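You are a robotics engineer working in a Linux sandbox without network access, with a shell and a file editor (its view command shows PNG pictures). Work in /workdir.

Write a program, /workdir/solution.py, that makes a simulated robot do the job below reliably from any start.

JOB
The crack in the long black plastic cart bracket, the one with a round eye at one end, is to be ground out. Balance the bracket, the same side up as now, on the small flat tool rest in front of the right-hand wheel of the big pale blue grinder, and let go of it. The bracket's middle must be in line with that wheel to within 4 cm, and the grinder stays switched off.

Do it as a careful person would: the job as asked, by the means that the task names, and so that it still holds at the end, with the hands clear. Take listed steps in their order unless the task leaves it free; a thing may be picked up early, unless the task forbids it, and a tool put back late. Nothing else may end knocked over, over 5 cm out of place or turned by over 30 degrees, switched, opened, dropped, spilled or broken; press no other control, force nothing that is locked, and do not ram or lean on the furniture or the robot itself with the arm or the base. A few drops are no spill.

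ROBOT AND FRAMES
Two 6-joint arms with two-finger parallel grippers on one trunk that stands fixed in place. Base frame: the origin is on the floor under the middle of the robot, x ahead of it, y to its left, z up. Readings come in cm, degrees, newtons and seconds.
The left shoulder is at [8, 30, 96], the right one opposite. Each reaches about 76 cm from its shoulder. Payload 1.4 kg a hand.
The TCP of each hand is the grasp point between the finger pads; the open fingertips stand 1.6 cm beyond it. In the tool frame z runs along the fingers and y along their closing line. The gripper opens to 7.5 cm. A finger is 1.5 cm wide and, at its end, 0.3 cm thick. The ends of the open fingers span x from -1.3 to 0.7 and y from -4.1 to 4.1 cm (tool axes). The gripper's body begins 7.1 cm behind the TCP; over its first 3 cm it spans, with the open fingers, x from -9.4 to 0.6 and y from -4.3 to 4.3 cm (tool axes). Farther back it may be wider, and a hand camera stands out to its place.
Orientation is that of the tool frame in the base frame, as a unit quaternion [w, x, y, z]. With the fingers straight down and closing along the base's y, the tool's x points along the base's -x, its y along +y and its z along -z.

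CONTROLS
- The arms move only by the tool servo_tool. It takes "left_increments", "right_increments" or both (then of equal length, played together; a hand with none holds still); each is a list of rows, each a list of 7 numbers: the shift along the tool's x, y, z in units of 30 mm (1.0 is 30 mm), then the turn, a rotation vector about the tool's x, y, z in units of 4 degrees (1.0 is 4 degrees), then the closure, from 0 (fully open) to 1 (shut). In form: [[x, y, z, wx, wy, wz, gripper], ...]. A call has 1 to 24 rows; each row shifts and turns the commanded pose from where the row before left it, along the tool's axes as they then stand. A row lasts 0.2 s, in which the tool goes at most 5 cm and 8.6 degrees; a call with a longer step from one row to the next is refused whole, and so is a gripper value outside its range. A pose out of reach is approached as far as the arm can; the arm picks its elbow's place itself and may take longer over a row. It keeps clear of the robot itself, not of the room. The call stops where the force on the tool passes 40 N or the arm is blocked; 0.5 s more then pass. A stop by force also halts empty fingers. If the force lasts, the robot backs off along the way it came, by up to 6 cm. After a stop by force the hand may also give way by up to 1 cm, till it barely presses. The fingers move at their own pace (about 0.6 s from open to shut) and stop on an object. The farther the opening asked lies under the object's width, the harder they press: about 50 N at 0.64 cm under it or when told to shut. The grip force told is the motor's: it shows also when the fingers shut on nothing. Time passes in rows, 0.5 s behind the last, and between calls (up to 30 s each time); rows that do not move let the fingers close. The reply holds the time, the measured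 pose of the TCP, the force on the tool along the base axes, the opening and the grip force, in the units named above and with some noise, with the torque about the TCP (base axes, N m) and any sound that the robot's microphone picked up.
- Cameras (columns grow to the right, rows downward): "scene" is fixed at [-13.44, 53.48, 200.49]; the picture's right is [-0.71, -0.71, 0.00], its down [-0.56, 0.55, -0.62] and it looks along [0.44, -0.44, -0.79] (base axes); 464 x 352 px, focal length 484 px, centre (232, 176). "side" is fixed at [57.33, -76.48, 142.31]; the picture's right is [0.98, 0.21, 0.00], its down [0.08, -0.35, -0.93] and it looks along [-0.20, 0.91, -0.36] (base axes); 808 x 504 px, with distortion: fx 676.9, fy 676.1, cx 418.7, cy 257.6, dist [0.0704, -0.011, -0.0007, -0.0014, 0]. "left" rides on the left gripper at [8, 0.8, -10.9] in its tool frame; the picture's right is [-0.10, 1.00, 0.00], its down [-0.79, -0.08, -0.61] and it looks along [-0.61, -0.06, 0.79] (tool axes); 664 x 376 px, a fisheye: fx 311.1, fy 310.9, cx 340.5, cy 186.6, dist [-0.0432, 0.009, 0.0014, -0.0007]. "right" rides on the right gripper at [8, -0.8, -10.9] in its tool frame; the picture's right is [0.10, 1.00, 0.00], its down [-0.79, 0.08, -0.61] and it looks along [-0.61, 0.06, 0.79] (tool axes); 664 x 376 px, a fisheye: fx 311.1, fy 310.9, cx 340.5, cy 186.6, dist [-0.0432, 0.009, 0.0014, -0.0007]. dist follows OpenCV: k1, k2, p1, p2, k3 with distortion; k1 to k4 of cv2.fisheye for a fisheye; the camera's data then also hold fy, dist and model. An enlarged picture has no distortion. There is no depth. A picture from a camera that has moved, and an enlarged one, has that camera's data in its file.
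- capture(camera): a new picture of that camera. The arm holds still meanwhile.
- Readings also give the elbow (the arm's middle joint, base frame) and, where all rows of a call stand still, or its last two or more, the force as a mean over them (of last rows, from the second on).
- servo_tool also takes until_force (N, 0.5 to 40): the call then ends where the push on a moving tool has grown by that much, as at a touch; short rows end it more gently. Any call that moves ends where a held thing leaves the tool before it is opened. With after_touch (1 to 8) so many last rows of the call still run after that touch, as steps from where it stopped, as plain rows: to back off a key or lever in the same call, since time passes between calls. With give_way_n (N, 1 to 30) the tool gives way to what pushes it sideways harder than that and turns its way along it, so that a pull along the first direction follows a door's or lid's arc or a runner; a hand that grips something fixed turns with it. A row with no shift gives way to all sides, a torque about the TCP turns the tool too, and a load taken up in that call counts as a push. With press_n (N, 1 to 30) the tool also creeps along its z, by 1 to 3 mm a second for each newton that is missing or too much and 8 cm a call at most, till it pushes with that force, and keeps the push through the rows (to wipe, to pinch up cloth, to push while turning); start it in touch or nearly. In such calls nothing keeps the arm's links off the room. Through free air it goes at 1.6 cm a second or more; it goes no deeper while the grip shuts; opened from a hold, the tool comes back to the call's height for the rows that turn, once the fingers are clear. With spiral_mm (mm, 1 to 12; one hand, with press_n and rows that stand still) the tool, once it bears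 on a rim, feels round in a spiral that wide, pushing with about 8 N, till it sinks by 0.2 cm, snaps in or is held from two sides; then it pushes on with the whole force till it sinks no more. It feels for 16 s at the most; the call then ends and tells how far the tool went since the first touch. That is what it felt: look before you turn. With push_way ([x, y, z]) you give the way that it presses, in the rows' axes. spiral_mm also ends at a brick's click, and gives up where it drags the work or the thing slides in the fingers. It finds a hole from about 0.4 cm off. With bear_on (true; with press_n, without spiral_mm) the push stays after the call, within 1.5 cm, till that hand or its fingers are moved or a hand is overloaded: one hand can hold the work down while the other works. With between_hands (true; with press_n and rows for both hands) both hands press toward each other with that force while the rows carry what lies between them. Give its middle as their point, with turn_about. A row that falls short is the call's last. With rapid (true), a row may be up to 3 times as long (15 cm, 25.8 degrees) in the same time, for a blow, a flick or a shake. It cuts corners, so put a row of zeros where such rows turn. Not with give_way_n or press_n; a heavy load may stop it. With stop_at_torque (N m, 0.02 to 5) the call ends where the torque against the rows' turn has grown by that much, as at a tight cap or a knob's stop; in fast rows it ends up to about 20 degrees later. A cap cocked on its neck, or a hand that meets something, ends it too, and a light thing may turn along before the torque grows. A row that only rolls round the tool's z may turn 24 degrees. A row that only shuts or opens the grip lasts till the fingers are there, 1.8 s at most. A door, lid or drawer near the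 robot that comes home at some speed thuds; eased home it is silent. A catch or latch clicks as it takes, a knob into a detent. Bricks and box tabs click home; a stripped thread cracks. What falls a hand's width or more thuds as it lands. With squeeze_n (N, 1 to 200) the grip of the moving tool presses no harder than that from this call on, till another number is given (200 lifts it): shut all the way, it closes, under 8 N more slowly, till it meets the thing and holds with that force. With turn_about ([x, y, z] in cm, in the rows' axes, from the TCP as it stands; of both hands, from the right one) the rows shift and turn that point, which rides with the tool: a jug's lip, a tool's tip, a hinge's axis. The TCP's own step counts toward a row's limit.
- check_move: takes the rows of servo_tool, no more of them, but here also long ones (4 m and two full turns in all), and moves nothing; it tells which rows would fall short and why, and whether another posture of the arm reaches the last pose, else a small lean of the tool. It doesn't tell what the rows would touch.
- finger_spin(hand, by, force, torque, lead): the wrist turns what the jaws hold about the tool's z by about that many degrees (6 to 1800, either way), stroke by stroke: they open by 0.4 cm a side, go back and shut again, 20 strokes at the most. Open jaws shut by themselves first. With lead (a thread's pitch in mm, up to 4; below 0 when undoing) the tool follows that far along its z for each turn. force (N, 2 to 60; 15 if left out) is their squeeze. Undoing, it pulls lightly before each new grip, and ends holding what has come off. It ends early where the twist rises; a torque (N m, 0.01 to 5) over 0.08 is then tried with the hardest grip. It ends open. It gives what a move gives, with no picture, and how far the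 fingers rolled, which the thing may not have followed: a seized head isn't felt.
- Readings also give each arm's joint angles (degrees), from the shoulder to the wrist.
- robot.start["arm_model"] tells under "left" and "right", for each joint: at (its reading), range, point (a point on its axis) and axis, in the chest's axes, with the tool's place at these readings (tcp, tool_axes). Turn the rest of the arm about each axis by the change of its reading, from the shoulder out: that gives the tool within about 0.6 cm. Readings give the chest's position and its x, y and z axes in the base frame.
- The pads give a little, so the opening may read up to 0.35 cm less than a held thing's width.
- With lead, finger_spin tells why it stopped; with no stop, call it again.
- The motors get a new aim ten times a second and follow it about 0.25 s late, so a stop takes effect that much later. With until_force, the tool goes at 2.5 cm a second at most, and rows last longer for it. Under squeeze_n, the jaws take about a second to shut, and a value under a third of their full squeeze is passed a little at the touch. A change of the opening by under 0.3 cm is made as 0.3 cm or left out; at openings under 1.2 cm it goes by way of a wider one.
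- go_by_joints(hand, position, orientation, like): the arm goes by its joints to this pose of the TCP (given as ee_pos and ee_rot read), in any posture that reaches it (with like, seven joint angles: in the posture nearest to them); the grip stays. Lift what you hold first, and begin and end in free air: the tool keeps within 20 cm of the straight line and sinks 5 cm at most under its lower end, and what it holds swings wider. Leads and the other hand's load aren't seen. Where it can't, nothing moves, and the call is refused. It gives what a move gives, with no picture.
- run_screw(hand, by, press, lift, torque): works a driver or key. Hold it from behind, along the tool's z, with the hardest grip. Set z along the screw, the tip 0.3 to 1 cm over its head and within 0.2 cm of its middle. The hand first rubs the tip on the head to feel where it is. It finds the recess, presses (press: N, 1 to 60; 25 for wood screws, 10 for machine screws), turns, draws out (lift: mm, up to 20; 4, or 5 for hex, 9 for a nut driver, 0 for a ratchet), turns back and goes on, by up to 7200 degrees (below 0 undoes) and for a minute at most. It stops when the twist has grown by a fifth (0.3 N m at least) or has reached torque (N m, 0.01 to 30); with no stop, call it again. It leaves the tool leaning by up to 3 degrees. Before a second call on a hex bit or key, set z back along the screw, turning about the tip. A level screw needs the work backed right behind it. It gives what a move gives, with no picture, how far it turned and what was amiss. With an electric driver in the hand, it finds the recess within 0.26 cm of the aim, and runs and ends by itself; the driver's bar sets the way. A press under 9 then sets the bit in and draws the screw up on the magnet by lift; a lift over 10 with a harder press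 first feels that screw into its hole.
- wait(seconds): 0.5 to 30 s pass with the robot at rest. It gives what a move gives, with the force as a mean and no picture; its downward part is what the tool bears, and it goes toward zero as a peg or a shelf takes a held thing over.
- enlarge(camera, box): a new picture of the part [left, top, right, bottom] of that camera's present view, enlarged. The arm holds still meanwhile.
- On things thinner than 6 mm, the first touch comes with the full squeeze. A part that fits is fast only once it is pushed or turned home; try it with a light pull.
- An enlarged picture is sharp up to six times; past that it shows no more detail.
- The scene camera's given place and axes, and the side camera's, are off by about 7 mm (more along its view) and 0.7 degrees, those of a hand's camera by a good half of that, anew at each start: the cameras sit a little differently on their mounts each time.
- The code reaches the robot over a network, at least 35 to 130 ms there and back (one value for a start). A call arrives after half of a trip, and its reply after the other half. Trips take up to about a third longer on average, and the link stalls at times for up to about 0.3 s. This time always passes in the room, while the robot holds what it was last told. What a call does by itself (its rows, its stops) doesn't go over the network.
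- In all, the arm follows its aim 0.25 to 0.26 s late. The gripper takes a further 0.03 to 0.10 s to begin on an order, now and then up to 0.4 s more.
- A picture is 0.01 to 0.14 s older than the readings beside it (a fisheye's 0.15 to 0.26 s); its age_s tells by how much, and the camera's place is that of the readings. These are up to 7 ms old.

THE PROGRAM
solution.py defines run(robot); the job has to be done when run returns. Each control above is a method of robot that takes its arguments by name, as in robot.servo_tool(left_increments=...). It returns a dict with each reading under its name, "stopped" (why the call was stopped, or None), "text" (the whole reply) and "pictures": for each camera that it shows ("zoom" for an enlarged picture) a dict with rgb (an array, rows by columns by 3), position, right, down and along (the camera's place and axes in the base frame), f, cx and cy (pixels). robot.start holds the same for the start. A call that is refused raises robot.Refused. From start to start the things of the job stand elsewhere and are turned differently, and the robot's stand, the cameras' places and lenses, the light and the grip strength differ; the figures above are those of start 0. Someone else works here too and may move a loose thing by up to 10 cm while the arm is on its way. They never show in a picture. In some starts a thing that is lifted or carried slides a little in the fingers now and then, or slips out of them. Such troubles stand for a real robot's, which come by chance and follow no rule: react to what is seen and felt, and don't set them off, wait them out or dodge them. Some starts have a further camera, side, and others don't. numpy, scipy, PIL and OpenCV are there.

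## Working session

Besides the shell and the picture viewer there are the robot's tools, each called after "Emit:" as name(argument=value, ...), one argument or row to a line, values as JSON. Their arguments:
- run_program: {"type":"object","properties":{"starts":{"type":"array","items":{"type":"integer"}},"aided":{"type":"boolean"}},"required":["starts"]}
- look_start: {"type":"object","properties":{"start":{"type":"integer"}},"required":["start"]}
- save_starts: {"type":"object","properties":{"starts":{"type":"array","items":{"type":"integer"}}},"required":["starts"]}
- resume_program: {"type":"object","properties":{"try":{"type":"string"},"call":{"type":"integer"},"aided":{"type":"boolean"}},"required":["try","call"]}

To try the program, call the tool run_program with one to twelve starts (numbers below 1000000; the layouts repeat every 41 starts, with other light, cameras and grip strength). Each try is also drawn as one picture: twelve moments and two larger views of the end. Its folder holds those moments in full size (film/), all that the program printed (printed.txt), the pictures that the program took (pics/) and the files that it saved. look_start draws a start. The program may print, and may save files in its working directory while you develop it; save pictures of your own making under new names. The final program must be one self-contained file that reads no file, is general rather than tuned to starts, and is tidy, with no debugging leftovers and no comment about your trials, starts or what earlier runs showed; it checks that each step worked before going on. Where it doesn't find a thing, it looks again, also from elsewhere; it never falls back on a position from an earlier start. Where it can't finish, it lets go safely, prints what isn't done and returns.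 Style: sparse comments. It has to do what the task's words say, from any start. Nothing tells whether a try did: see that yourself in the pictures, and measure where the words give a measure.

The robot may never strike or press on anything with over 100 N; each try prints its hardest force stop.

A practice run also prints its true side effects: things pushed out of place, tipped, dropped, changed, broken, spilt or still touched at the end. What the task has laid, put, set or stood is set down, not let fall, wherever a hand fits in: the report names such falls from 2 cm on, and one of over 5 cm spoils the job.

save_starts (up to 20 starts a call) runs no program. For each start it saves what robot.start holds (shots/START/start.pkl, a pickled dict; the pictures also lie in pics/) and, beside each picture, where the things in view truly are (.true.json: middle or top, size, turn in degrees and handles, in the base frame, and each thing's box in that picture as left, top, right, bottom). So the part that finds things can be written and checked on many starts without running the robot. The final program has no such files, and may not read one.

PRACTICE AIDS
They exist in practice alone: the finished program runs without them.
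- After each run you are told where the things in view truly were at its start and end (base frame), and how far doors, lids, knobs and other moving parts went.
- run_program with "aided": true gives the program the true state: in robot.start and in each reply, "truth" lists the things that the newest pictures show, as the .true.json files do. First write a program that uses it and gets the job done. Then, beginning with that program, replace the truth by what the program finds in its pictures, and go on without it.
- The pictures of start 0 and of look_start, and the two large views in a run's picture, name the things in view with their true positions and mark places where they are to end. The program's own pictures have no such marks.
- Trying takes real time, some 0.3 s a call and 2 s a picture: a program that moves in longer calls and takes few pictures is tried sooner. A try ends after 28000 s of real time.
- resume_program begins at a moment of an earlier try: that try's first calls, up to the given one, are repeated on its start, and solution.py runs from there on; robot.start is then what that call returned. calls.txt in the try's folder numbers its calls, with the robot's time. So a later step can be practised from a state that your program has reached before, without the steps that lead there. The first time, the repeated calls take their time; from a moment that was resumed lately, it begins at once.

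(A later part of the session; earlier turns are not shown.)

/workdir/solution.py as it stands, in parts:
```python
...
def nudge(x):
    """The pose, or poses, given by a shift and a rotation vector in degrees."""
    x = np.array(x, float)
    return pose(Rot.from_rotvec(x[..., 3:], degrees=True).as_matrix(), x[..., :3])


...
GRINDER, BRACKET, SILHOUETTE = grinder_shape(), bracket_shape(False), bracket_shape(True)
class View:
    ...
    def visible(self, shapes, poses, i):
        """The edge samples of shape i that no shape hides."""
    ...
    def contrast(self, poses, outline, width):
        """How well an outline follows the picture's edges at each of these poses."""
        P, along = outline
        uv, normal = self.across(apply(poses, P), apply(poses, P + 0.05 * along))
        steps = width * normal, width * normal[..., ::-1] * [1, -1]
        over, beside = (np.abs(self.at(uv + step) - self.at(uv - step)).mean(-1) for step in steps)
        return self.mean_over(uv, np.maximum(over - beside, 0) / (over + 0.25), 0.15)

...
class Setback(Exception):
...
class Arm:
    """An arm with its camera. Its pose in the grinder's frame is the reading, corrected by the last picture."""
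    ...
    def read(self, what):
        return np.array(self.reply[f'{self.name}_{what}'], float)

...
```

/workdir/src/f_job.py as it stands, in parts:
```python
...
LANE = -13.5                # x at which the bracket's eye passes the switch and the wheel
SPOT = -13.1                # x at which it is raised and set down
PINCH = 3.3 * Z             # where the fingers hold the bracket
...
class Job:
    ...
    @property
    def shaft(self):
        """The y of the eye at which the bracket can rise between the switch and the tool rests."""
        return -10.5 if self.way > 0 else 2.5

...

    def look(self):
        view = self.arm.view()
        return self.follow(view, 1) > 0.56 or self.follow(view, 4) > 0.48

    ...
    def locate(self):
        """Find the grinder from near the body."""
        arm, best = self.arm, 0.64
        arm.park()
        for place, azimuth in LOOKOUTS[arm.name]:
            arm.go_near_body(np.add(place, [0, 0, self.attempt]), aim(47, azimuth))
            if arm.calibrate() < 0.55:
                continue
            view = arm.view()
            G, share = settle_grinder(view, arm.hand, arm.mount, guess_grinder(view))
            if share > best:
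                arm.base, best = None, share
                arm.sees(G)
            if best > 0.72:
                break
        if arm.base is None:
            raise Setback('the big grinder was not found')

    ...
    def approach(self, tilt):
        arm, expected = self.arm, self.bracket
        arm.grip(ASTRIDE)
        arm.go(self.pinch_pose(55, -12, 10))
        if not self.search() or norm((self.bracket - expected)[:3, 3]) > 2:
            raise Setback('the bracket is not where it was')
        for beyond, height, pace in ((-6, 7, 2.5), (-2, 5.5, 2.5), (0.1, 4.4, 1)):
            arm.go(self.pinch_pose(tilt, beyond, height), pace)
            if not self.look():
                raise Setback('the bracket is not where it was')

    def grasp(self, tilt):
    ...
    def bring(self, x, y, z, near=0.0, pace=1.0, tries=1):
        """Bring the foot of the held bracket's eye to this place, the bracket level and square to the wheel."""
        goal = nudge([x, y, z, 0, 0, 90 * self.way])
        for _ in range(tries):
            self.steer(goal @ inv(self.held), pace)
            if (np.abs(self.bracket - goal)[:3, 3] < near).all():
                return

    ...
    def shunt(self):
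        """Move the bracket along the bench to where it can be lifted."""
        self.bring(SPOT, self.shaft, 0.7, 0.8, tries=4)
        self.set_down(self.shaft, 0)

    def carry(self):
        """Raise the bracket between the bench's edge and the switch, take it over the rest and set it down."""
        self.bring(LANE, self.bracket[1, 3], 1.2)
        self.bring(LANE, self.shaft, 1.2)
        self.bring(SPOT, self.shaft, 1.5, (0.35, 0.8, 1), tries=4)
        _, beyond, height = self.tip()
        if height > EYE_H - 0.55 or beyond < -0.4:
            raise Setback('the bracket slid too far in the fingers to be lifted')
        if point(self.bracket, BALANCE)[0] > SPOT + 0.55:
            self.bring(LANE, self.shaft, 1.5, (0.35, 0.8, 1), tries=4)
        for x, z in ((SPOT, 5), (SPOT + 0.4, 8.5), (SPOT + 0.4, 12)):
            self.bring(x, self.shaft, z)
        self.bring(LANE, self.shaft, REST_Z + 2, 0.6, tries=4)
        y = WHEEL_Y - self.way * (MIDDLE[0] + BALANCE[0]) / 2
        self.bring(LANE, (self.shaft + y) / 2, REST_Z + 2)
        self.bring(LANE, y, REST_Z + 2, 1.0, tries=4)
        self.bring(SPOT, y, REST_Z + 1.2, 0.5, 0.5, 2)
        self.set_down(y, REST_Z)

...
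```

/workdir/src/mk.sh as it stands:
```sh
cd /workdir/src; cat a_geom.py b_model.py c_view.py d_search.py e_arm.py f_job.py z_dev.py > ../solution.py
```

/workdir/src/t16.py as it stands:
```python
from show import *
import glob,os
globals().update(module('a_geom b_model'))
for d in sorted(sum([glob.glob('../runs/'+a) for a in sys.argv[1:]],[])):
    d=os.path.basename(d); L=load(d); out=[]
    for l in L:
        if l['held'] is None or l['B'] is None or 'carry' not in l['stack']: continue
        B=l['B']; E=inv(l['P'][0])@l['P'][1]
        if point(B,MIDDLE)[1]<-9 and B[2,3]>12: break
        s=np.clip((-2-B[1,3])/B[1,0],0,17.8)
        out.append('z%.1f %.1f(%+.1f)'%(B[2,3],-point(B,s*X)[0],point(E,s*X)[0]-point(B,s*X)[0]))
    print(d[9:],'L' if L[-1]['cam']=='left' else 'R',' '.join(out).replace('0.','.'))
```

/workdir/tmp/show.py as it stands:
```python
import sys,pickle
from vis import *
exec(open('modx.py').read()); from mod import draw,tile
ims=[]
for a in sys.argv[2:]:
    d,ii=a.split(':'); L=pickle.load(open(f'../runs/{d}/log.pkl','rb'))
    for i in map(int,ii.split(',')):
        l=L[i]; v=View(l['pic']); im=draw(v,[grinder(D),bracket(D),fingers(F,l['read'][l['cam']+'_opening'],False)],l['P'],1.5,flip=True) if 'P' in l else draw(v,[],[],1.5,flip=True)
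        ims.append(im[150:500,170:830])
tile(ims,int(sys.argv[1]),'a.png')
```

```bash
cd /workdir/src; cat >> d_search.py <<'EOF'


def shifted(view, hand, mount, B):
    """Whether the bracket's outline fits the picture better somewhere else along its length."""
    shifts = np.arange(-11, 11, 0.04)
    outline = view.visible([SILHOUETTE, hand], (B, mount), 0)
    values = view.contrast(B @ nudge(np.outer(shifts, np.eye(6)[0])), outline, 1.5)
    return values[np.abs(shifts) > 0.8].max() > 1.02 * values[np.abs(shifts) < 0.3].max()
EOF
python3 - <<'EOF'
s=open('f_job.py').read()
s=s.replace('''    def look(self):
        view = self.arm.view()
''','''    def look(self, view=None):
        view = view or self.arm.view()
''')
s=s.replace('''            if not self.look():
                raise Setback('the bracket is not where it was')
''','''            view = arm.view()
            if not self.look(view) or shifted(view, arm.hand, arm.mount, arm.mount @ inv(arm.tool) @ self.bracket):
                raise Setback('the bracket is not where it was')
''')
s=s.replace("SPOT = -13.1                # x at which it is raised and set down","SHAFT_X = -13.1             # x at which it rises between the switch and the bench's edge\nSPOT = -13.3                # x at which it is set down")
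s=s.replace("self.bring(SPOT, self.shaft, 1.5,","self.bring(SHAFT_X, self.shaft, 1.5,").replace("> SPOT + 0.55","> SHAFT_X + 0.55").replace("((SPOT, 5), (SPOT + 0.4, 8.5), (SPOT + 0.4, 12))","((SHAFT_X, 5), (SHAFT_X + 0.4, 8.5), (SHAFT_X + 0.4, 12))")
s=s.replace("self.shaft","self.shaft_y").replace("def shaft(self)","def shaft_y(self)")
open('f_job.py','w').write(s)
EOF
sh mk.sh; cat >> ../solution.py <<'EOF'

FAULT = dict(reach=1, top=1)
_reaches = Arm.reaches
def _re(self, t):
    if FAULT['reach'] and self.name == 'right': FAULT['reach'] = 0; return False
    return _reaches(self, t)
Arm.reaches = _re
_sd = Job.set_down
def _s(self, y, surface):
    if surface and FAULT['top']: FAULT['top'] = 0; raise Setback('forced')
    return _sd(self, y, surface)
Job.set_down = _s
EOF
```

```text
(no output)
```

Emit:
run_program(
  starts=[7,54],
  aided=true,
)

```text
start 7: the program ran to its end; ended at 327 s after 248 calls; force stops 0; side effects: none; picture: runs/018_start7/film.png
truly, at the start (base frame, cm): cracked cart bracket middle [54.6, 22.4, 91.9], turned 86.0 degrees; drill bit middle [55.6, -27.0, 90.2], turned 6.0 degrees; drill bit middle [55.4, -26.4, 90.2], turned 6.0 degrees; drill bit middle [55.3, -25.7, 90.2], turned 6.0 degrees; drill bit middle [55.2, -25.0, 90.2], turned 6.0 degrees; drill bit middle [55.1, -24.4, 90.2], turned 6.0 degrees; drill bit middle [55.0, -23.7, 90.2], turned 6.0 degrees; drill bit middle [54.8, -23.1, 90.2], turned 6.0 degrees; thread die middle [59.4, -38.5, 90.4], turned -90.0 degrees; plastic offcut middle [61.0, -26.9, 90.2], turned -122.0 degrees; big grinder switch middle [57.3, 17.5, 94.2], turned to -25.0 degrees (shut -25.0, open 25.0); tap wrench middle [63.7, -38.8, 91.9], turned -60.0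 degrees; hex nut middle [66.1, -25.2, 90.9], turned 17.0 degrees; shallow tin middle [67.0, -24.4, 91.5], turned -90.0 degrees; washer middle [68.2, -24.1, 90.5], turned -149.0 degrees; backing pad middle [58.5, -7.1, 91.2], turned -90.0 degrees
truly, at the end (base frame, cm): cracked cart bracket middle [54.0, -2.4, 105.3], turned 89.0 degrees; drill bit middle [55.6, -27.0, 90.2], turned 6.0 degrees; drill bit middle [55.4, -26.4, 90.2], turned 6.0 degrees; drill bit middle [55.3, -25.7, 90.2], turned 6.0 degrees; drill bit middle [55.2, -25.0, 90.2], turned 6.0 degrees; drill bit middle [55.1, -24.4, 90.2], turned 6.0 degrees; drill bit middle [55.0, -23.7, 90.2], turned 6.0 degrees; drill bit middle [54.8, -23.1, 90.2], turned 6.0 degrees; big grinder left eye shield middle [56.3, 42.0, 114.5], turned to -48.0 degrees (shut -48.0, open 160.0); big grinder switch middle [57.3, 17.5, 94.2], turned to -25.0 degrees (shut -25.0, open 25.0); thread die middle [59.4, -38.5, 90.4], turned -90.0 degrees; plastic offcut middle [61.0, -26.9, 90.2], turned -122.0 degrees; tap wrench middle [63.7, -38.8, 91.9], turned -60.0 degrees; hex nut middle [66.1, -25.2, 90.9], turned 17.0 degrees; fine grinding wheel middle [67.0, 42.0, 106.2], turned to 0.0 degrees (shut 0.0, open 360.0); backing pad middle [58.5, -7.1, 91.2], turned -90.0 degrees
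truly, parts that move: big grinder switch turns from -25 (shut) to 25 (open) degrees: -25 at the start, -25 to -25 on the way, -25 at the end; big grinder left eye shield turns from -48 (shut) to 160 (open) degrees: -48 at the start, -48 to -48 on the way, -48 at the end; fine grinding wheel turns from 0 (shut) to 360 (open) degrees: 0 at the start, 0 to 0 on the way, 0 at the end; coarse grinding wheel turns from 0 (shut) to 360 (open) degrees: 0 at the start, 0 to 0 on the way, 0 at the end; big grinder right eye shield turns from -48 (shut) to 160 (open) degrees: 160 at the start, 160 to 160 on the way, 160 at the end; small grinder right eye shield turns from -48 (shut) to 160 (open) degrees: 160 at the start, 160 to 160 on the way, 160 at the end; small grinding wheel turns from 0 (shut) to 360 (open) degrees: 0 at the start, 0 to 0 on the way, 0 at the end
Setback: forced
The bracket is balanced on the rest.

start 54: the program ran to its end; ended at 222 s after 180 calls; force stops 0; side effects: none; picture: runs/018_start54/film.png
truly, at the start (base frame, cm): cracked cart bracket middle [49.6, 4.8, 91.9], turned -87.0 degrees; drill bit middle [50.1, -34.4, 90.2], turned 6.0 degrees; drill bit middle [50.2, -35.0, 90.2], turned 6.0 degrees; drill bit middle [50.3, -35.7, 90.2], turned 6.0 degrees; drill bit middle [50.4, -36.4, 90.2], turned 6.0 degrees; drill bit middle [50.6, -37.0, 90.2], turned 6.0 degrees; plastic offcut middle [56.0, -36.9, 90.2], turned -122.0 degrees; backing pad middle [53.5, -17.1, 91.2], turned -90.0 degrees; hex nut middle [61.1, -35.2, 90.9], turned 17.0 degrees; shallow tin middle [62.0, -34.4, 91.5], turned -90.0 degrees; thread die middle [54.4, -48.5, 90.4], turned -90.0 degrees; washer middle [63.2, -34.1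, 90.5], turned -149.0 degrees; hex nut middle [63.6, -32.9, 90.9], turned -165.0 degrees; tap wrench middle [58.7, -48.8, 91.9], turned -60.0 degrees; gusset plate middle [65.5, -19.0, 90.1], turned -50.0 degrees; brass cap middle [67.4, -28.9, 90.4], turned -90.0 degrees
truly, at the end (base frame, cm): cracked cart bracket middle [48.9, -13.8, 105.3], turned -89.0 degrees; drill bit middle [49.8, -33.1, 90.2], turned 6.0 degrees; drill bit middle [50.0, -33.7, 90.2], turned 6.0 degrees; drill bit middle [50.1, -34.4, 90.2], turned 6.0 degrees; drill bit middle [50.2, -35.0, 90.2], turned 6.0 degrees; drill bit middle [50.3, -35.7, 90.2], turned 6.0 degrees; drill bit middle [50.4, -36.4, 90.2], turned 6.0 degrees; drill bit middle [50.6, -37.0, 90.2], turned 6.0 degrees; big grinder left eye shield middle [51.3, 32.0, 114.5], turned to -48.0 degrees (shut -48.0, open 160.0); plastic offcut middle [56.0, -36.9, 90.2], turned -122.0 degrees; backing pad middle [53.5, -17.1, 91.2], turned -90.0 degrees; thread die middle [54.4, -48.5, 90.4], turned -90.0 degrees; small grinding wheel middle [58.5, 46.8, 103.0], turned to 0.0 degrees (shut 0.0, open 360.0); fine grinding wheel middle [62.0, 32.0, 106.2], turned to 0.0 degrees (shut 0.0, open 360.0); hex nut middle [61.1, -35.2, 90.9], turned 17.0 degrees; small grinder right eye shield middle [57.9, 46.8, 112.7], turned to 160.0 degrees (shut -48.0, open 160.0)
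truly, parts that move: big grinder left eye shield turns from -48 (shut) to 160 (open) degrees: -48 at the start, -48 to -48 on the way, -48 at the end; small grinding wheel turns from 0 (shut) to 360 (open) degrees: 0 at the start, 0 to 0 on the way, 0 at the end; fine grinding wheel turns from 0 (shut) to 360 (open) degrees: 0 at the start, 0 to 0 on the way, 0 at the end; small grinder right eye shield turns from -48 (shut) to 160 (open) degrees: 160 at the start, 160 to 160 on the way, 160 at the end; big grinder switch turns from -25 (shut) to 25 (open) degrees: -25 at the start, -25 to -25 on the way, -25 at the end; coarse grinding wheel turns from 0 (shut) to 360 (open) degrees: 0 at the start, 0 to 0 on the way, 0 at the end; big grinder right eye shield turns from -48 (shut) to 160 (open) degrees: 160 at the start, 160 to 160 on the way, 160 at the end; small grinder switch turns from -25 (shut) to 25 (open) degrees: -25 at the start, -25 to -25 on the way, -25 at the end
Setback: forced
The bracket is balanced on the rest.
```

```bash
cd /workdir/src; ls -la; python3 s.py '018*'; python3 t16.py '018*'
```

```text
total 156
drwxr-xr-x 3 agent agent  4096 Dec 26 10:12 .
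drwxr-xr-x 8 agent agent  4096 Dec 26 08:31 ..
-rw-r--r-- 1 agent agent  4173 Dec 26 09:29 a_geom.py
-rw-r--r-- 1 agent agent  4488 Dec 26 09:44 b_model.py
-rw-r--r-- 1 agent agent  6016 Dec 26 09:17 c_view.py
-rw-r--r-- 1 agent agent  5809 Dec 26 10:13 d_search.py
-rw-r--r-- 1 agent agent  3876 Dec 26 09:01 e_arm.py
-rw-r--r-- 1 agent agent 13282 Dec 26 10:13 f_job.py
-rw-r--r-- 1 agent agent   108 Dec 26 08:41 mk.sh
-rw-r--r-- 1 agent agent   374 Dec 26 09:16 n.py
drwxr-xr-x 2 agent agent  4096 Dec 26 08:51 old
-rw-r--r-- 1 agent agent  1529 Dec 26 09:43 s.py
-rw-r--r-- 1 agent agent  1651 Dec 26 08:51 show.py
-rw-r--r-- 1 agent agent  1053 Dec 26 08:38 t1.py
-rw-r--r-- 1 agent agent   755 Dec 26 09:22 t10.py
-rw-r--r-- 1 agent agent  1318 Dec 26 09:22 t11.py
-rw-r--r-- 1 agent agent  1410 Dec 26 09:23 t12.py
-rw-r--r-- 1 agent agent  1582 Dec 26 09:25 t13.py
-rw-r--r-- 1 agent agent   914 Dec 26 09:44 t14.py
-rw-r--r-- 1 agent agent   861 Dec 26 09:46 t15.py
-rw-r--r-- 1 agent agent   626 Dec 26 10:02 t16.py
-rw-r--r-- 1 agent agent  1194 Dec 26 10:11 t17.py
-rw-r--r-- 1 agent agent  1397 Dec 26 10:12 t18.py
-rw-r--r-- 1 agent agent  1145 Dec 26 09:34 t2.py
-rw-r--r-- 1 agent agent   550 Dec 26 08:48 t3.py
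-rw-r--r-- 1 agent agent  1812 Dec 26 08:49 t4.py
-rw-r--r-- 1 agent agent  1119 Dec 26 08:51 t5.py
-rw-r--r-- 1 agent agent   865 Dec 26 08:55 t6.py
-rw-r--r-- 1 agent agent  1228 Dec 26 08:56 t7.py
-rw-r--r-- 1 agent agent   696 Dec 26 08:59 t8.py
-rw-r--r-- 1 agent agent  2852 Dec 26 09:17 t9.py
-rw-r--r-- 1 agent agent  3755 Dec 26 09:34 z_dev.py
start54 76 err [0.4 0.2 0.2 1.1] share [0.65 0.73] tilt 5.0 back -11.5 tipz 2.7-2.8 end [-13.1 -23.3] loc ['.73', '.80'] m .30 ['SETBACK forced']
start7 104 err [1.  0.5 0.2 2.3] share [0.7  0.68] tilt 6.0 back -11.3 tipz 2.6-2.9 end [-13.  -21.9] loc ['.74', '.75'] m .35 ['SETBACK forced']
54 L z.6 13.9(+.1) z1.1 13.6(+.1) z2.1 13.2(+.3) z4.3 13.8(+.2) z8.6 13.1(+.1) z11.8 12.9(+.1) z15.3 13.6(+.1)
7 R z.3 13.9(+.1) z.6 14.2(+.2) z2.3 13.7(+.5) z4.4 13.9(+.3) z9.7 13.1(-.1) z11.8 12.4(+.0) z13.3 13.1(-.0) z15.6 13.7(+.2)
```

```bash
cd /workdir/src; cat a_geom.py b_model.py c_view.py
```

```text
"""Balance the cracked cart bracket on the tool rest of the big grinder's right-hand wheel.

The bracket is pinched lengthwise by the top of its eye. Every move is steered by fitting
outline models of the grinder and the bracket to the hand camera's picture. Lengths are in cm.
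The grinder's frame lies on the bench under the middle of its motor, x away from the robot.
The bracket's frame lies under the middle of its eye, x toward its tail.
"""
from contextlib import suppress

import cv2
import numpy as np
from numpy.linalg import inv, norm
from scipy.spatial import ConvexHull
from scipy.spatial.transform import Rotation as Rot

X, Y, Z = np.eye(3)


def pose(R=np.eye(3), t=(0, 0, 0)):
    T = np.zeros(np.shape(R)[:-2] + (4, 4))
    T[..., :3, :3], T[..., :3, 3], T[..., 3, 3] = R, t, 1
    return T


def nudge(x):
    """The pose, or poses, given by a shift and a rotation vector in degrees."""
    x = np.array(x, float)
    return pose(Rot.from_rotvec(x[..., 3:], degrees=True).as_matrix(), x[..., :3])


def apply(T, P):
    return P @ np.swapaxes(T[..., :3, :3], -1, -2) + T[..., None, :3, 3]


def point(T, p):
    return T[:3, :3] @ p + T[:3, 3]


def unit(v):
    return v / np.maximum(norm(v, axis=-1, keepdims=True), 1e-9)


def heading(T):
    return np.degrees(np.arctan2(T[1, 0], T[0, 0]))


def aim(tilt, azimuth=0.0):
    """Tool axes with level jaws, the fingers raised by tilt from straight down."""
    return Rot.from_euler('yz', [180 - tilt, azimuth], degrees=True).as_matrix()


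class Shape:
    """Edge samples to look for, and convex solids that can hide them. Of a plain shape only the silhouette and upright edges count."""

    def __init__(self, plain=False):
        self.plain = plain
        self.edges, self.rods, self.solids, self.corners = [], [], [], []

    def line(self, a, b, n):
        a, b = np.array(a, float), np.array(b, float)
        self.edges.append((np.linspace(a, b, 2 * n + 1)[1::2], np.tile(unit(b - a), (n, 1))))

    def arc(self, centre, u, v, r, start, end, n):
        a = np.radians(np.linspace(start, end, 2 * n + 1)[1::2, None])
        self.edges.append((centre + r * (np.cos(a) * u + np.sin(a) * v), np.cos(a) * v - np.sin(a) * u))

    def rod(self, a, b, r, n):
        self.rods.append((np.array(a, float), np.array(b, float), r, n))

    def solid(self, corners):
        self.corners.append(np.array(corners, float))
        self.solids.append(np.unique(ConvexHull(corners).equations.round(5), axis=0))

    def block(self, xs, ys, zs, T=np.eye(4)):
        self.solid(apply(T, np.array([[x, y, z] for x in xs for y in ys for z in zs], float)))

    def drum(self, a, b, r, far_r=None):
        turn = np.arange(24)[:, None] * np.pi / 12
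        ring = np.cos(turn) * X + np.sin(turn) * np.cross(unit(b - a), X)
        self.solid(np.r_[a + r * ring, b + (far_r or r) * ring])

    def samples(self, eye):
        """Points and directions of the edges that show from eye."""
        found = list(self.edges)
        for a, b, r, n in self.rods:
            along = unit(b - a)
            out = eye - a - along * ((eye - a) @ along)
            c = min(r / norm(out), 1.0)
            for side in (1, -1):
                rim = r * (c * unit(out) + side * np.sqrt(1 - c * c) * np.cross(along, unit(out)))
                found.append((np.linspace(a, b, 2 * n + 1)[1::2] + rim, np.tile(side * along, (n, 1))))
        P, along = (np.vstack(part) for part in zip(*found))
        shown = ~self.hides(eye, P, -0.03)
        if self.plain:
            beside = 0.01 * unit(np.cross(along, P - eye))
            inner = np.all([self.hides(eye, eye + 3 * (P + k * beside - eye), 0) for k in (-1, 1)], 0)
            shown &= ~inner | (np.abs(along[:, 2]) > 0.9)
        return P[shown], along[shown]

    def hides(self, eye, P, margin):
        hidden = np.zeros(len(P), bool)
        for faces in self.solids:
            rate = (P - eye) @ faces[:, :3].T
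            rate[np.abs(rate) < 1e-9] = 1e-9
            t = (margin - faces[:, :3] @ eye - faces[:, 3]) / rate
            hidden |= np.where(rate < 0, t, 0).max(1).clip(0) < np.where(rate > 0, t, 1).min(1).clip(None, 1)
        return hidden


BENCH_HEIGHT = 90.0
AXLE = 16.2 * Z
MOTOR_R, WHEEL_R, WHEEL_Y = 8.21, 10.0, -22.5
REST_X, REST_Y, REST_Z = (-14.78, -10.28), (-27.05, -18.0), 13.3
EYE_R, EYE_H = 2.4, 3.8
BAR_W, BAR_H, BAR_END, RIB_H = 1.48, 2.82, 17.8, 3.15
MIDDLE, BALANCE = 7.7 * X, 6.5 * X
SOLE = np.array([[x, y, 0] for x in (2.5, 11.5) for y in (-BAR_W, BAR_W)])
FINGERTIP = np.array([0.75, 0, 1.35])


def on_drum(angle, y, r=MOTOR_R):
    a = np.radians(angle)
    return AXLE + y * Y + r * (np.sin(a) * Z - np.cos(a) * X)


def grinder_shape():
    s = Shape()
    s.drum(AXLE - 8.9 * Y, AXLE + 8.9 * Y, MOTOR_R)
    s.rod(AXLE - 8.9 * Y, AXLE + 8.9 * Y, MOTOR_R, 12)
    for k in (-1, 1):
        s.arc(AXLE + k * 10.12 * Y, -X, Z, 7.35, -50, 70, 24)
        s.drum(AXLE + k * 8.9 * Y, AXLE + k * 20 * Y, 7.2, 4)
        s.drum(AXLE + (k * WHEEL_Y - 1.14) * Y, AXLE + (k * WHEEL_Y + 1.14) * Y, WHEEL_R)
        for side in (-1.14, 1.14):
            s.arc(AXLE + (k * WHEEL_Y + side) * Y, -X, Z, WHEEL_R, -15, 35, 10)

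    # label
    for a, b in ((-7.8, 8.6), (51.2, 64.2), (93.7, 99.3)):
        for angle in (a, b):
            s.line(on_drum(angle, -5.41), on_drum(angle, 5.78), 12)
        for y in (-5.41, 5.78):
            s.arc(AXLE + y * Y, -X, Z, MOTOR_R, a, b, 4)

    # foot plate, pedestal and switch
    s.block([-9.7, 9.7], [-10.92, 10.92], [0, 0.78])
    s.solid([[i * x, j * y, z] for i in (-1, 1) for j in (-1, 1) for x, y, z in ((7.95, 9.02, 0.78), (6.32, 7.31, 10))])
    s.block([-8.58, -6], [-3.93, -0.07], [2.21, 7.02])
    paddle = nudge([-8.6, -2, 4.7, 0, -25, 0])
    s.block([-2.42, 0], [-0.82, 0.82], [-0.31, 0.31], paddle)
    for k in (-1, 1):
        s.line([-7.95, 9.02 * k, 0.78], [-6.32, 7.31 * k, 10], 10)
        s.line([-8.58, -2 + 1.93 * k, 2.21], [-8.58, -2 + 1.93 * k, 7.02], 6)
        s.line([-8.58, -3.93, 4.61 + 2.4 * k], [-8.58, -0.07, 4.61 + 2.4 * k], 5)
        s.line(point(paddle, [-2.42, 0.82 * k, 0.31]), point(paddle, [-0.6, 0.82 * k, 0.31]), 4)
        s.line(point(paddle, [-2.42, -0.82, 0.31 * k]), point(paddle, [-2.42, 0.82, 0.31 * k]), 3)

    # tool rests and spark deflector
    for xs, ys in ((REST_X, REST_Y), ((-14.56, -10.1), (18.05, 27.58))):
        zs = (REST_Z - 0.45, REST_Z)
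        s.block(xs, ys, zs)
        for z in zs:
            for i in (0, 1):
                s.line([xs[i], ys[0], z], [xs[i], ys[1], z], 12)
                s.line([xs[0], ys[i], z], [xs[1], ys[i], z], 6)
    corners = [[x, WHEEL_Y + y, z] for x, y, z in ((-9.42, -2.48, 23.02), (-9.42, 2.48, 23.02), (-7.47, 2.48, 26.16), (-7.47, -2.48, 26.16))]
    for i in range(4):
        s.line(corners[i], corners[i - 1], 6)

    # bench
    s.block([-15.7, 40], [-60, 60], [-3.57, -0.15])
    s.line([-15.7, -25, -3.57], [-15.7, 25, -3.57], 30)
    return s


def bracket_shape(plain):
    s = Shape(plain)
    s.drum(0 * Z, EYE_H * Z, EYE_R)
    s.rod(0 * Z, EYE_H * Z, EYE_R, 8)
    for z, r, n in ((0, EYE_R, 36), (EYE_H, EYE_R, 36), (EYE_H, 0.74, 12)):
        s.arc(z * Z, X, Y, r, 0, 360, n)
    s.block([1.9, BAR_END], [-BAR_W, BAR_W], [0, BAR_H])
    for k in (-1, 1):
        for x, n in ((1.9, 10), (BAR_END, 5)):
            s.line([x, k * BAR_W, 0], [x, k * BAR_W, BAR_H], n)
        for z in (0, BAR_H):
            s.line([2.5, k * BAR_W, z], [BAR_END, k * BAR_W, z], 25)
        s.block([2.4, 11], [0.95 * k, 1.25 * k], [BAR_H, RIB_H])
        for y in (0.95, 1.25):
            s.line([2.5, k * y, RIB_H], [11, k * y, RIB_H], 10)
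    for z in (0, BAR_H):
        s.line([BAR_END, -BAR_W, z], [BAR_END, BAR_W, z], 5)
    return s


def gripper_shape(opening, outlined=False):
    """The fingers in the tool's frame: their outline, or else only what they hide."""
    s = Shape()
    for k in (-1, 1):
        y = k * opening / 2
        outer = [[0.77, y + k * t, z] for t, z in ((0.16, 1.23), (0.56, -1.1), (0.8, -1.8), (2.25, -5.3))]
        back = [[x, y, z] for x, z in ((-0.66, 1.4), (-1.63, 0.4), (-2.75, -1.4), (-3.65, -3))]
        if outlined:
            for path, counts in (([[0.77, y, 1.23]] + outer, (4, 10, 2, 10)), (back, (5, 6, 4))):
                for a, b, n in zip(path, path[1:], counts):
                    s.line(a, b, n)
        else:
            s.solid(outer + back + [[0.77, y, 1.23]] + [[x, y + k * t, -6.3] for x in (0.77, -6) for t in (0, 2.4)])
    if not outlined:
        s.block([-9.4, 1], [-6.5, 6.5], [-10, -6])
    return s


GRINDER, BRACKET, SILHOUETTE = grinder_shape(), bracket_shape(False), bracket_shape(True)



class View:
    """A hand camera's picture with its lens. Poses given to it are in the camera's frame."""

    def __init__(self, picture):
        self.picture = picture
        self.pose = pose(np.c_[picture['right'], picture['down'], picture['along']], picture['position'])
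        self.image = np.log(cv2.GaussianBlur(picture['rgb'].astype(np.float32), (0, 0), 0.8) + 20)
        self.fisheye = picture.get('model') == 'fisheye'
        self.covered = np.zeros(self.image.shape[:2], np.uint8)

    def pixels(self, P):
        p = self.picture
        x, y, z = P[..., 0], P[..., 1], P[..., 2]
        if self.fisheye:
            r = np.maximum(np.hypot(x, y), 1e-9)
            a = np.arctan2(r, z)
            k = a * np.polyval([*p['dist'][::-1], 1], np.minimum(a * a, 2)) / r
        else:
            k = 1 / np.maximum(z, 1e-3)
        return np.stack([x * k * p['f'] + p['cx'] - 0.5, y * k * p.get('fy', p['f']) + p['cy'] - 0.5], -1)

    def at(self, uv, image=None):
        uv = uv.astype(np.float32)
        image = self.image if image is None else image
        return cv2.remap(image, uv[..., 0], uv[..., 1], cv2.INTER_LINEAR, borderMode=cv2.BORDER_REPLICATE)

    def inside(self, uv):
        p, (height, width) = self.picture, self.image.shape[:2]
        ok = (uv > 3).all(-1) & (uv < [width - 4, height - 4]).all(-1)
        return ok & (norm(uv - [p['cx'], p['cy']], axis=-1) < p['f']) if self.fisheye else ok

    def cover(self, hand, mount):
        """Mark the part of the picture that the fingers take up."""
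        for corners in hand.corners[:2]:
            cv2.fillConvexPoly(self.covered, cv2.convexHull(self.pixels(apply(mount, corners)).astype(np.int32)), 1)

    def mean_over(self, uv, values, neutral):
        """The mean of each row of values, those on the fingers or outside the picture counted as neutral."""
        return np.where(self.inside(uv) & (self.at(uv, self.covered) == 0), values, neutral).mean(1)

    def visible(self, shapes, poses, i):
        """The edge samples of shape i that no shape hides."""
        P, along = shapes[i].samples(inv(poses[i])[:3, 3])
        seen = apply(poses[i], P)
        ok = self.inside(self.pixels(seen))
        for j, other in enumerate(shapes):
            if j != i:
                back = inv(poses[j])
                ok[ok] = ~other.hides(back[:3, 3], apply(back, seen[ok]), 0.1)
        return P[ok], along[ok]

    def across(self, P, ahead):
        uv = self.pixels(P)
        return uv, unit(self.pixels(ahead) - uv)[..., ::-1] * [1, -1]

    def contrast(self, poses, outline, width):
        """How well an outline follows the picture's edges at each of these poses."""
        P, along = outline
        uv, normal = self.across(apply(poses, P), apply(poses, P + 0.05 * along))
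        steps = width * normal, width * normal[..., ::-1] * [1, -1]
        over, beside = (np.abs(self.at(uv + step) - self.at(uv - step)).mean(-1) for step in steps)
        return self.mean_over(uv, np.maximum(over - beside, 0) / (over + 0.25), 0.15)

    def edges_near(self, uv, normal, reach):
        """The strongest picture edges across each sample: their offsets in pixels and their weights."""
        s = np.arange(-reach - 1, reach + 1.1, 0.5)
        line = uv[:, None] + s[:, None] * normal[:, None]
        along = normal[:, None, ::-1] * [1, -1]
        profile = np.mean([self.at(line + k * along) for k in range(-2, 3)], 0)
        slope = np.sqrt(np.mean((profile[:, 4:] - profile[:, :-4]) ** 2, -1)) / 2
        a, b, c = slope[:, :-2], slope[:, 1:-1], slope[:, 2:]
        peak = np.where((b > a) & (b >= c), b, 0)
        offset = s[3:-3] + 0.25 * (a - c) / np.minimum(a - 2 * b + c, -1e-9) * (peak > 0)
        best = np.argsort(-peak, 1)[:, :5]
        peak, offset = np.take_along_axis(peak, best, 1), np.take_along_axis(offset, best, 1)
        return offset, peak ** 2 / (peak ** 2 + 0.05 ** 2)

    def refine(self, shapes, fitted, place, sigma, x, spreads):
        for spread in spreads:
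            seen = [self.visible(shapes, place(x), i) for i in range(fitted)]
            owner = np.concatenate([np.full(len(P), i) for i, (P, _) in enumerate(seen)])
            if len(owner) < 10:
                return x, np.zeros(fitted)

            def points(x, ahead=0.0):
                return np.vstack([apply(T, P + ahead * along) for T, (P, along) in zip(place(x), seen)])

            uv, normal = self.across(points(x), points(x, 0.05))
            offset, strength = self.edges_near(uv, normal, int(2.5 * spread + 1))
            J = np.stack([((self.pixels(points(x + 0.01 * e)) - uv) * normal).sum(1) / 0.01 for e in np.eye(len(x))], 1)
            first = x
            for _ in range(6):
                miss = offset - (J @ (x - first))[:, None]
                w = strength * np.exp(-0.5 * (miss / spread) ** 2)
                w /= w.sum(1, keepdims=True) + 0.15
                H = J.T @ (J * w.sum(1)[:, None]) / spread ** 2 + np.diag(sigma ** -2)
                x = x + np.linalg.solve(H, J.T @ (w * miss).sum(1) / spread ** 2 - x / sigma ** 2)
        return x, np.array([w[owner == i].sum() / max((owner == i).sum(), 30) for i in range(fitted)])

    def fit(self, shapes, place, sigma, tries, fitted=1, guesses=()):
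        """Fit the parameters x of place(x), the shapes' poses, to the picture's edges.

        Only the first shapes are fitted; the others hide parts of them. sigma is how far x may be from zero.
        Returns the poses and the share of each fitted outline that was found.
        """
        sigma = np.array(sigma, float)
        spreads = 8, 5, 3, 2, 1.2, 1
        fits = [self.refine(shapes, fitted, place, sigma, x, spreads[1:]) for x in (0 * sigma, *guesses)]
        for x in np.random.default_rng(0).normal(size=(tries, len(sigma))) * sigma:
            fits.append(self.refine(shapes, fitted, place, sigma, x, spreads))
        x, shares = max(fits, key=lambda fit: fit[1].mean() - 0.001 * norm(fit[0] / sigma) ** 2)
        return place(x), shares
```

```bash
cd /workdir/src; cat d_search.py e_arm.py
```

```text
def explore(score, reach, first, keep):
    """Good parameter sets within +-reach and their scores, the best first, by a random search that narrows down."""
    rng = np.random.default_rng(0)
    reach = np.array(reach, float)
    x = rng.uniform(-1, 1, (first, len(reach))) * reach
    value = np.concatenate([score(part) for part in np.array_split(x, first // 2000 + 1)])
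    x = x[np.argsort(-value)[:keep]]
    for scatter in (0.12, 0.08, 0.05, 0.03, 0.02):
        trials = np.clip(x[:, None] + rng.normal(size=(keep, 60, len(reach))) * reach * scatter, -reach, reach)
        trials[:, 0] = x
        values = score(trials.reshape(-1, len(reach))).reshape(keep, 60)
        x, value = trials[np.arange(keep), values.argmax(1)], values.max(1)
    order = np.argsort(-value)
    return x[order], value[order]


def grinder_patches():
    """Points on the grinder with their log brightness and redness, relative to its pale blue paint, and a weight."""
    def drum(angles, ys, r=MOTOR_R):
        return [on_drum(a, y, r) for a in angles for y in ys]

    return (
        (drum((15, 27, 40), np.linspace(-9, 9, 7)) + drum((-20, -5, 10, 55), (-9.3, -7, 7, 9.3)), -0.1, 0, 2),
        (drum((-4, 1, 6), np.linspace(-4.8, 5.2, 7)), -1.0, 0.95, 2),
        (drum((-25, 0, 20), (-12.5, 12.5), 6.3) + drum((-25, 0, 20), (-17, 17), 5.3), -1.4, 0.05, 1),
        (drum((-5, 10, 25), (WHEEL_Y, -WHEEL_Y), WHEEL_R), -0.2, 0.03, 0.7),
        (drum((-65, -50, -35), (WHEEL_Y, -WHEEL_Y), 11.6), -1.7, 0.05, 0.5),
        ([[-7.5, y, z] for y in (-6, -5, 1.5, 4, 6) for z in (3.5, 6)], -0.5, -0.04, 0.7),
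        ([[-8.6, y, z] for y in (-3.3, -0.7) for z in (5.5, 6.5)], -1.6, 0.05, 0.7),
        ([[-10.4, y, 4.2] for y in (-2.3, -1.7)], -0.5, 0.95, 0.4),
    )


PATCHES = grinder_patches()


def grinder_likeness(view, poses):
    """How well the picture's colours match the grinder at each of these poses."""
    colour = np.dstack([view.image.mean(2), view.image[..., 0] - view.image[..., 1]])
    total, paint = 1, None
    for points, brightness, redness, weight in PATCHES:
        uv = view.pixels(apply(poses, np.array(points, float)))
        seen = view.at(uv, colour)
        if paint is None:
            paint = np.percentile(seen, 70, axis=1, keepdims=True)
        miss = (seen - paint - [brightness, redness]) / [0.45, 0.06 + 0.4 * redness]
        total = total * (0.1 + view.mean_over(uv, np.exp(-0.5 * (miss ** 2).sum(-1)), 0.3)) ** weight
    return total


def bracket_likeness(view, poses, outline, paint):
    """How well the picture shows this outline round an even inside, darker than the paint, at each of these poses."""
    uv = view.pixels(apply(poses, np.linspace([-1.6, 0, 1], [17, 0, 1], 24)))
    core = view.at(uv).mean(-1)
    shade = np.median(core, 1, keepdims=True)
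    even = view.mean_over(uv, np.exp(-0.5 * ((core - shade) / 0.3) ** 2), 0.5)
    width = 0.3 * view.picture['f'] / norm(poses[:, :3, 3], axis=1)
    return view.contrast(poses, outline, width[:, None, None]) * even * np.clip((paint - shade[:, 0]) / 0.5, 0.1, 1)


def settle_grinder(view, hand, mount, rough):
    """The grinder's pose near a rough one, and the share of its outline that was found."""
    P, along = view.visible([GRINDER, hand], (rough, mount), 0)
    if len(P) < 100:
        return rough, 0
    front = point(rough, on_drum(0, 0))
    axes = np.eye(6)
    axes[2, :3] = unit(front)

    def place(x):
        return nudge(x @ axes + [*front, 0, 0, 0]) @ pose(t=-front) @ rough, mount

    reach = np.array([2, 2, 8, 7, 14, 7])
    guesses = explore(lambda x: view.contrast(place(x)[0], (P[::2], along[::2]), 3), reach, 30000, 30)[0]
    (G, _), (share,) = view.fit([GRINDER, hand], place, reach / 2, 0, guesses=guesses[:12])
    return G, share


def guess_grinder(view):
    """The grinder's rough pose, searched for by its colours all over the bench."""
    def places(x):
        standing = nudge(np.c_[x[:, :3] + [70, 0, BENCH_HEIGHT], 0 * x[:, :2], x[:, 3]])
        return nudge(np.c_[0 * x[:, :3], x[:, 4], 0 * x[:, 4], x[:, 5]]) @ inv(view.pose) @ standing

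    return places(explore(lambda x: grinder_likeness(view, places(x)), [20, 40, 2, 15, 5, 5], 40000, 30)[0])[0]


def find_bracket(view, hand, mount, G):
    """The bracket's pose in the grinder's frame, on the bench or on the rest, and how well it matches."""
    paint = np.percentile(view.at(view.pixels(apply(G, np.array([PATCHES[0][0]])))).mean(-1), 75)
    eye = inv(G)[:3, 3]
    found = []
    for centre, reach, first in (([-11, 0, 0], [6, 30, 35], 9000), ([-13, WHEEL_Y, REST_Z], [3, 7, 25], 1500)):
        for turn in (-90, 90):
            def places(x):
                return nudge(np.c_[x[:, :2], 0 * x, turn + x[:, 2]] + [*centre, 0, 0, 0]) @ pose(t=-MIDDLE)

            facing = point(inv(nudge([centre[0], eye[1], centre[2], 0, 0, turn]) @ pose(t=-MIDDLE)), eye)
            outline = BRACKET.samples(facing)
            x, values = explore(lambda x: bracket_likeness(view, G @ places(x), outline, paint), reach, first, 10)
            for B, value in zip(places(x[:2]), values):
                def place(x):
                    return G @ B @ nudge([x[0], x[1], 0, 0, 0, x[2]]), G, mount

                poses, (share,) = view.fit([BRACKET, GRINDER, hand], place, [0.5, 0.5, 3], 2)
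                found.append((inv(G) @ poses[0], share * value))
    return max(found, key=lambda f: f[1])


def shifted(view, hand, mount, B):
    """Whether the bracket's outline fits the picture better somewhere else along its length."""
    shifts = np.arange(-11, 11, 0.04)
    outline = view.visible([SILHOUETTE, hand], (B, mount), 0)
    values = view.contrast(B @ nudge(np.outer(shifts, np.eye(6)[0])), outline, 1.5)
    return values[np.abs(shifts) > 0.8].max() > 1.02 * values[np.abs(shifts) < 0.3].max()


class Setback(Exception):
    pass


class Arm:
    """An arm with its camera. Its pose in the grinder's frame is the reading, corrected by the last picture."""

    def __init__(self, robot, name):
        self.robot, self.name, self.reply = robot, name, robot.start
        self.side = 1 if name == 'left' else -1
        self.closure = 0.0
        self.base = self.fix = self.mount = None

    def read(self, what):
        return np.array(self.reply[f'{self.name}_{what}'], float)

    @property
    def reading(self):
        return pose(Rot.from_quat(np.roll(self.read('ee_rot'), -1)).as_matrix(), self.read('ee_pos'))

    @property
    def tool(self):
        T = self.base @ self.reading
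        return pose(self.fix[:3, :3] @ T[:3, :3], T[:3, 3] + self.fix[:3, 3])

    @property
    def hand(self):
        return gripper_shape(self.read('opening'))

    @property
    def pinching(self):
        return self.closure == 1 and abs(self.read('opening') - 2 * EYE_R) < 0.7

    def sees(self, grinder):
        """Take note of the grinder's pose in the camera's frame."""
        tool = inv(grinder) @ self.mount
        if self.base is None:
            self.base = nudge([0, 0, 0, 0, 0, heading(tool @ inv(self.reading))])
        T = self.base @ self.reading
        self.fix = pose(tool[:3, :3] @ T[:3, :3].T, tool[:3, 3] - T[:3, 3])

    def way_to(self, target):
        """The shift and the turn to a pose in the grinder's frame, in the tool's present axes."""
        axes = (self.base @ self.reading)[:3, :3]
        turn = Rot.from_matrix(self.tool[:3, :3].T @ target[:3, :3]).as_rotvec(degrees=True)
        return axes.T @ (target - self.tool)[:3, 3], turn

    def reaches(self, target):
        shift, turn = self.way_to(target)
        row = np.r_[shift / 3, turn / 4, self.closure].tolist()
        return 'fall short' not in self.robot.check_move(**{self.name + '_increments': [row]})['text']

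    def play(self, rows, **options):
        rows = np.array(rows, float).tolist()
        for i in range(0, len(rows), 24):
            self.reply = self.robot.servo_tool(**{self.name + '_increments': rows[i:i + 24]}, **options)
            if self.reply['stopped']:
                raise Setback(f"the {self.name} arm {self.reply['stopped']}")

    def move(self, shift, turn, pace):
        n = int(max(1, np.ceil(norm(shift) / pace), np.ceil(norm(turn) / (2 * pace))))
        steps = [Rot.from_rotvec(-turn * i / n, degrees=True).apply(shift) / n for i in range(n)]
        self.play([[*step / 3, *turn / n / 4, self.closure] for step in steps] + [[0] * 6 + [self.closure]] * 2)

    def go(self, target, pace=2.5):
        self.move(*self.way_to(target), pace)

    def go_near_body(self, place, axes):
        """Go to a pose in the base frame, by the readings alone."""
        step = inv(self.reading) @ pose(axes, place)
        self.move(step[:3, 3], Rot.from_matrix(step[:3, :3]).as_rotvec(degrees=True), 2.5)

    def park(self):
        place = [27, 32 * self.side, 102]
        if norm(self.read('ee_pos') - place) > 3:
            self.go_near_body(place, aim(30))

    def grip(self, closure, **options):
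        self.closure = closure
        self.play([[0] * 6 + [closure]] * 5, **options)

    def view(self):
        view = View(self.robot.capture(camera=self.name)['pictures'][self.name])
        view.cover(self.hand, self.mount)
        return view

    def calibrate(self):
        """Find how the camera sits on the hand from the outline of the open fingers; return the share found."""
        view = View(self.robot.enlarge(camera=self.name, box=[160, 110, 520, 376])['pictures']['zoom'])
        nominal = inv(view.pose) @ self.reading
        fingers = gripper_shape(self.read('opening'), outlined=True)
        (self.mount,), (share,) = view.fit([fingers], lambda x: [nudge(x) @ nominal], [0.3] * 6, 20)
        return share
```

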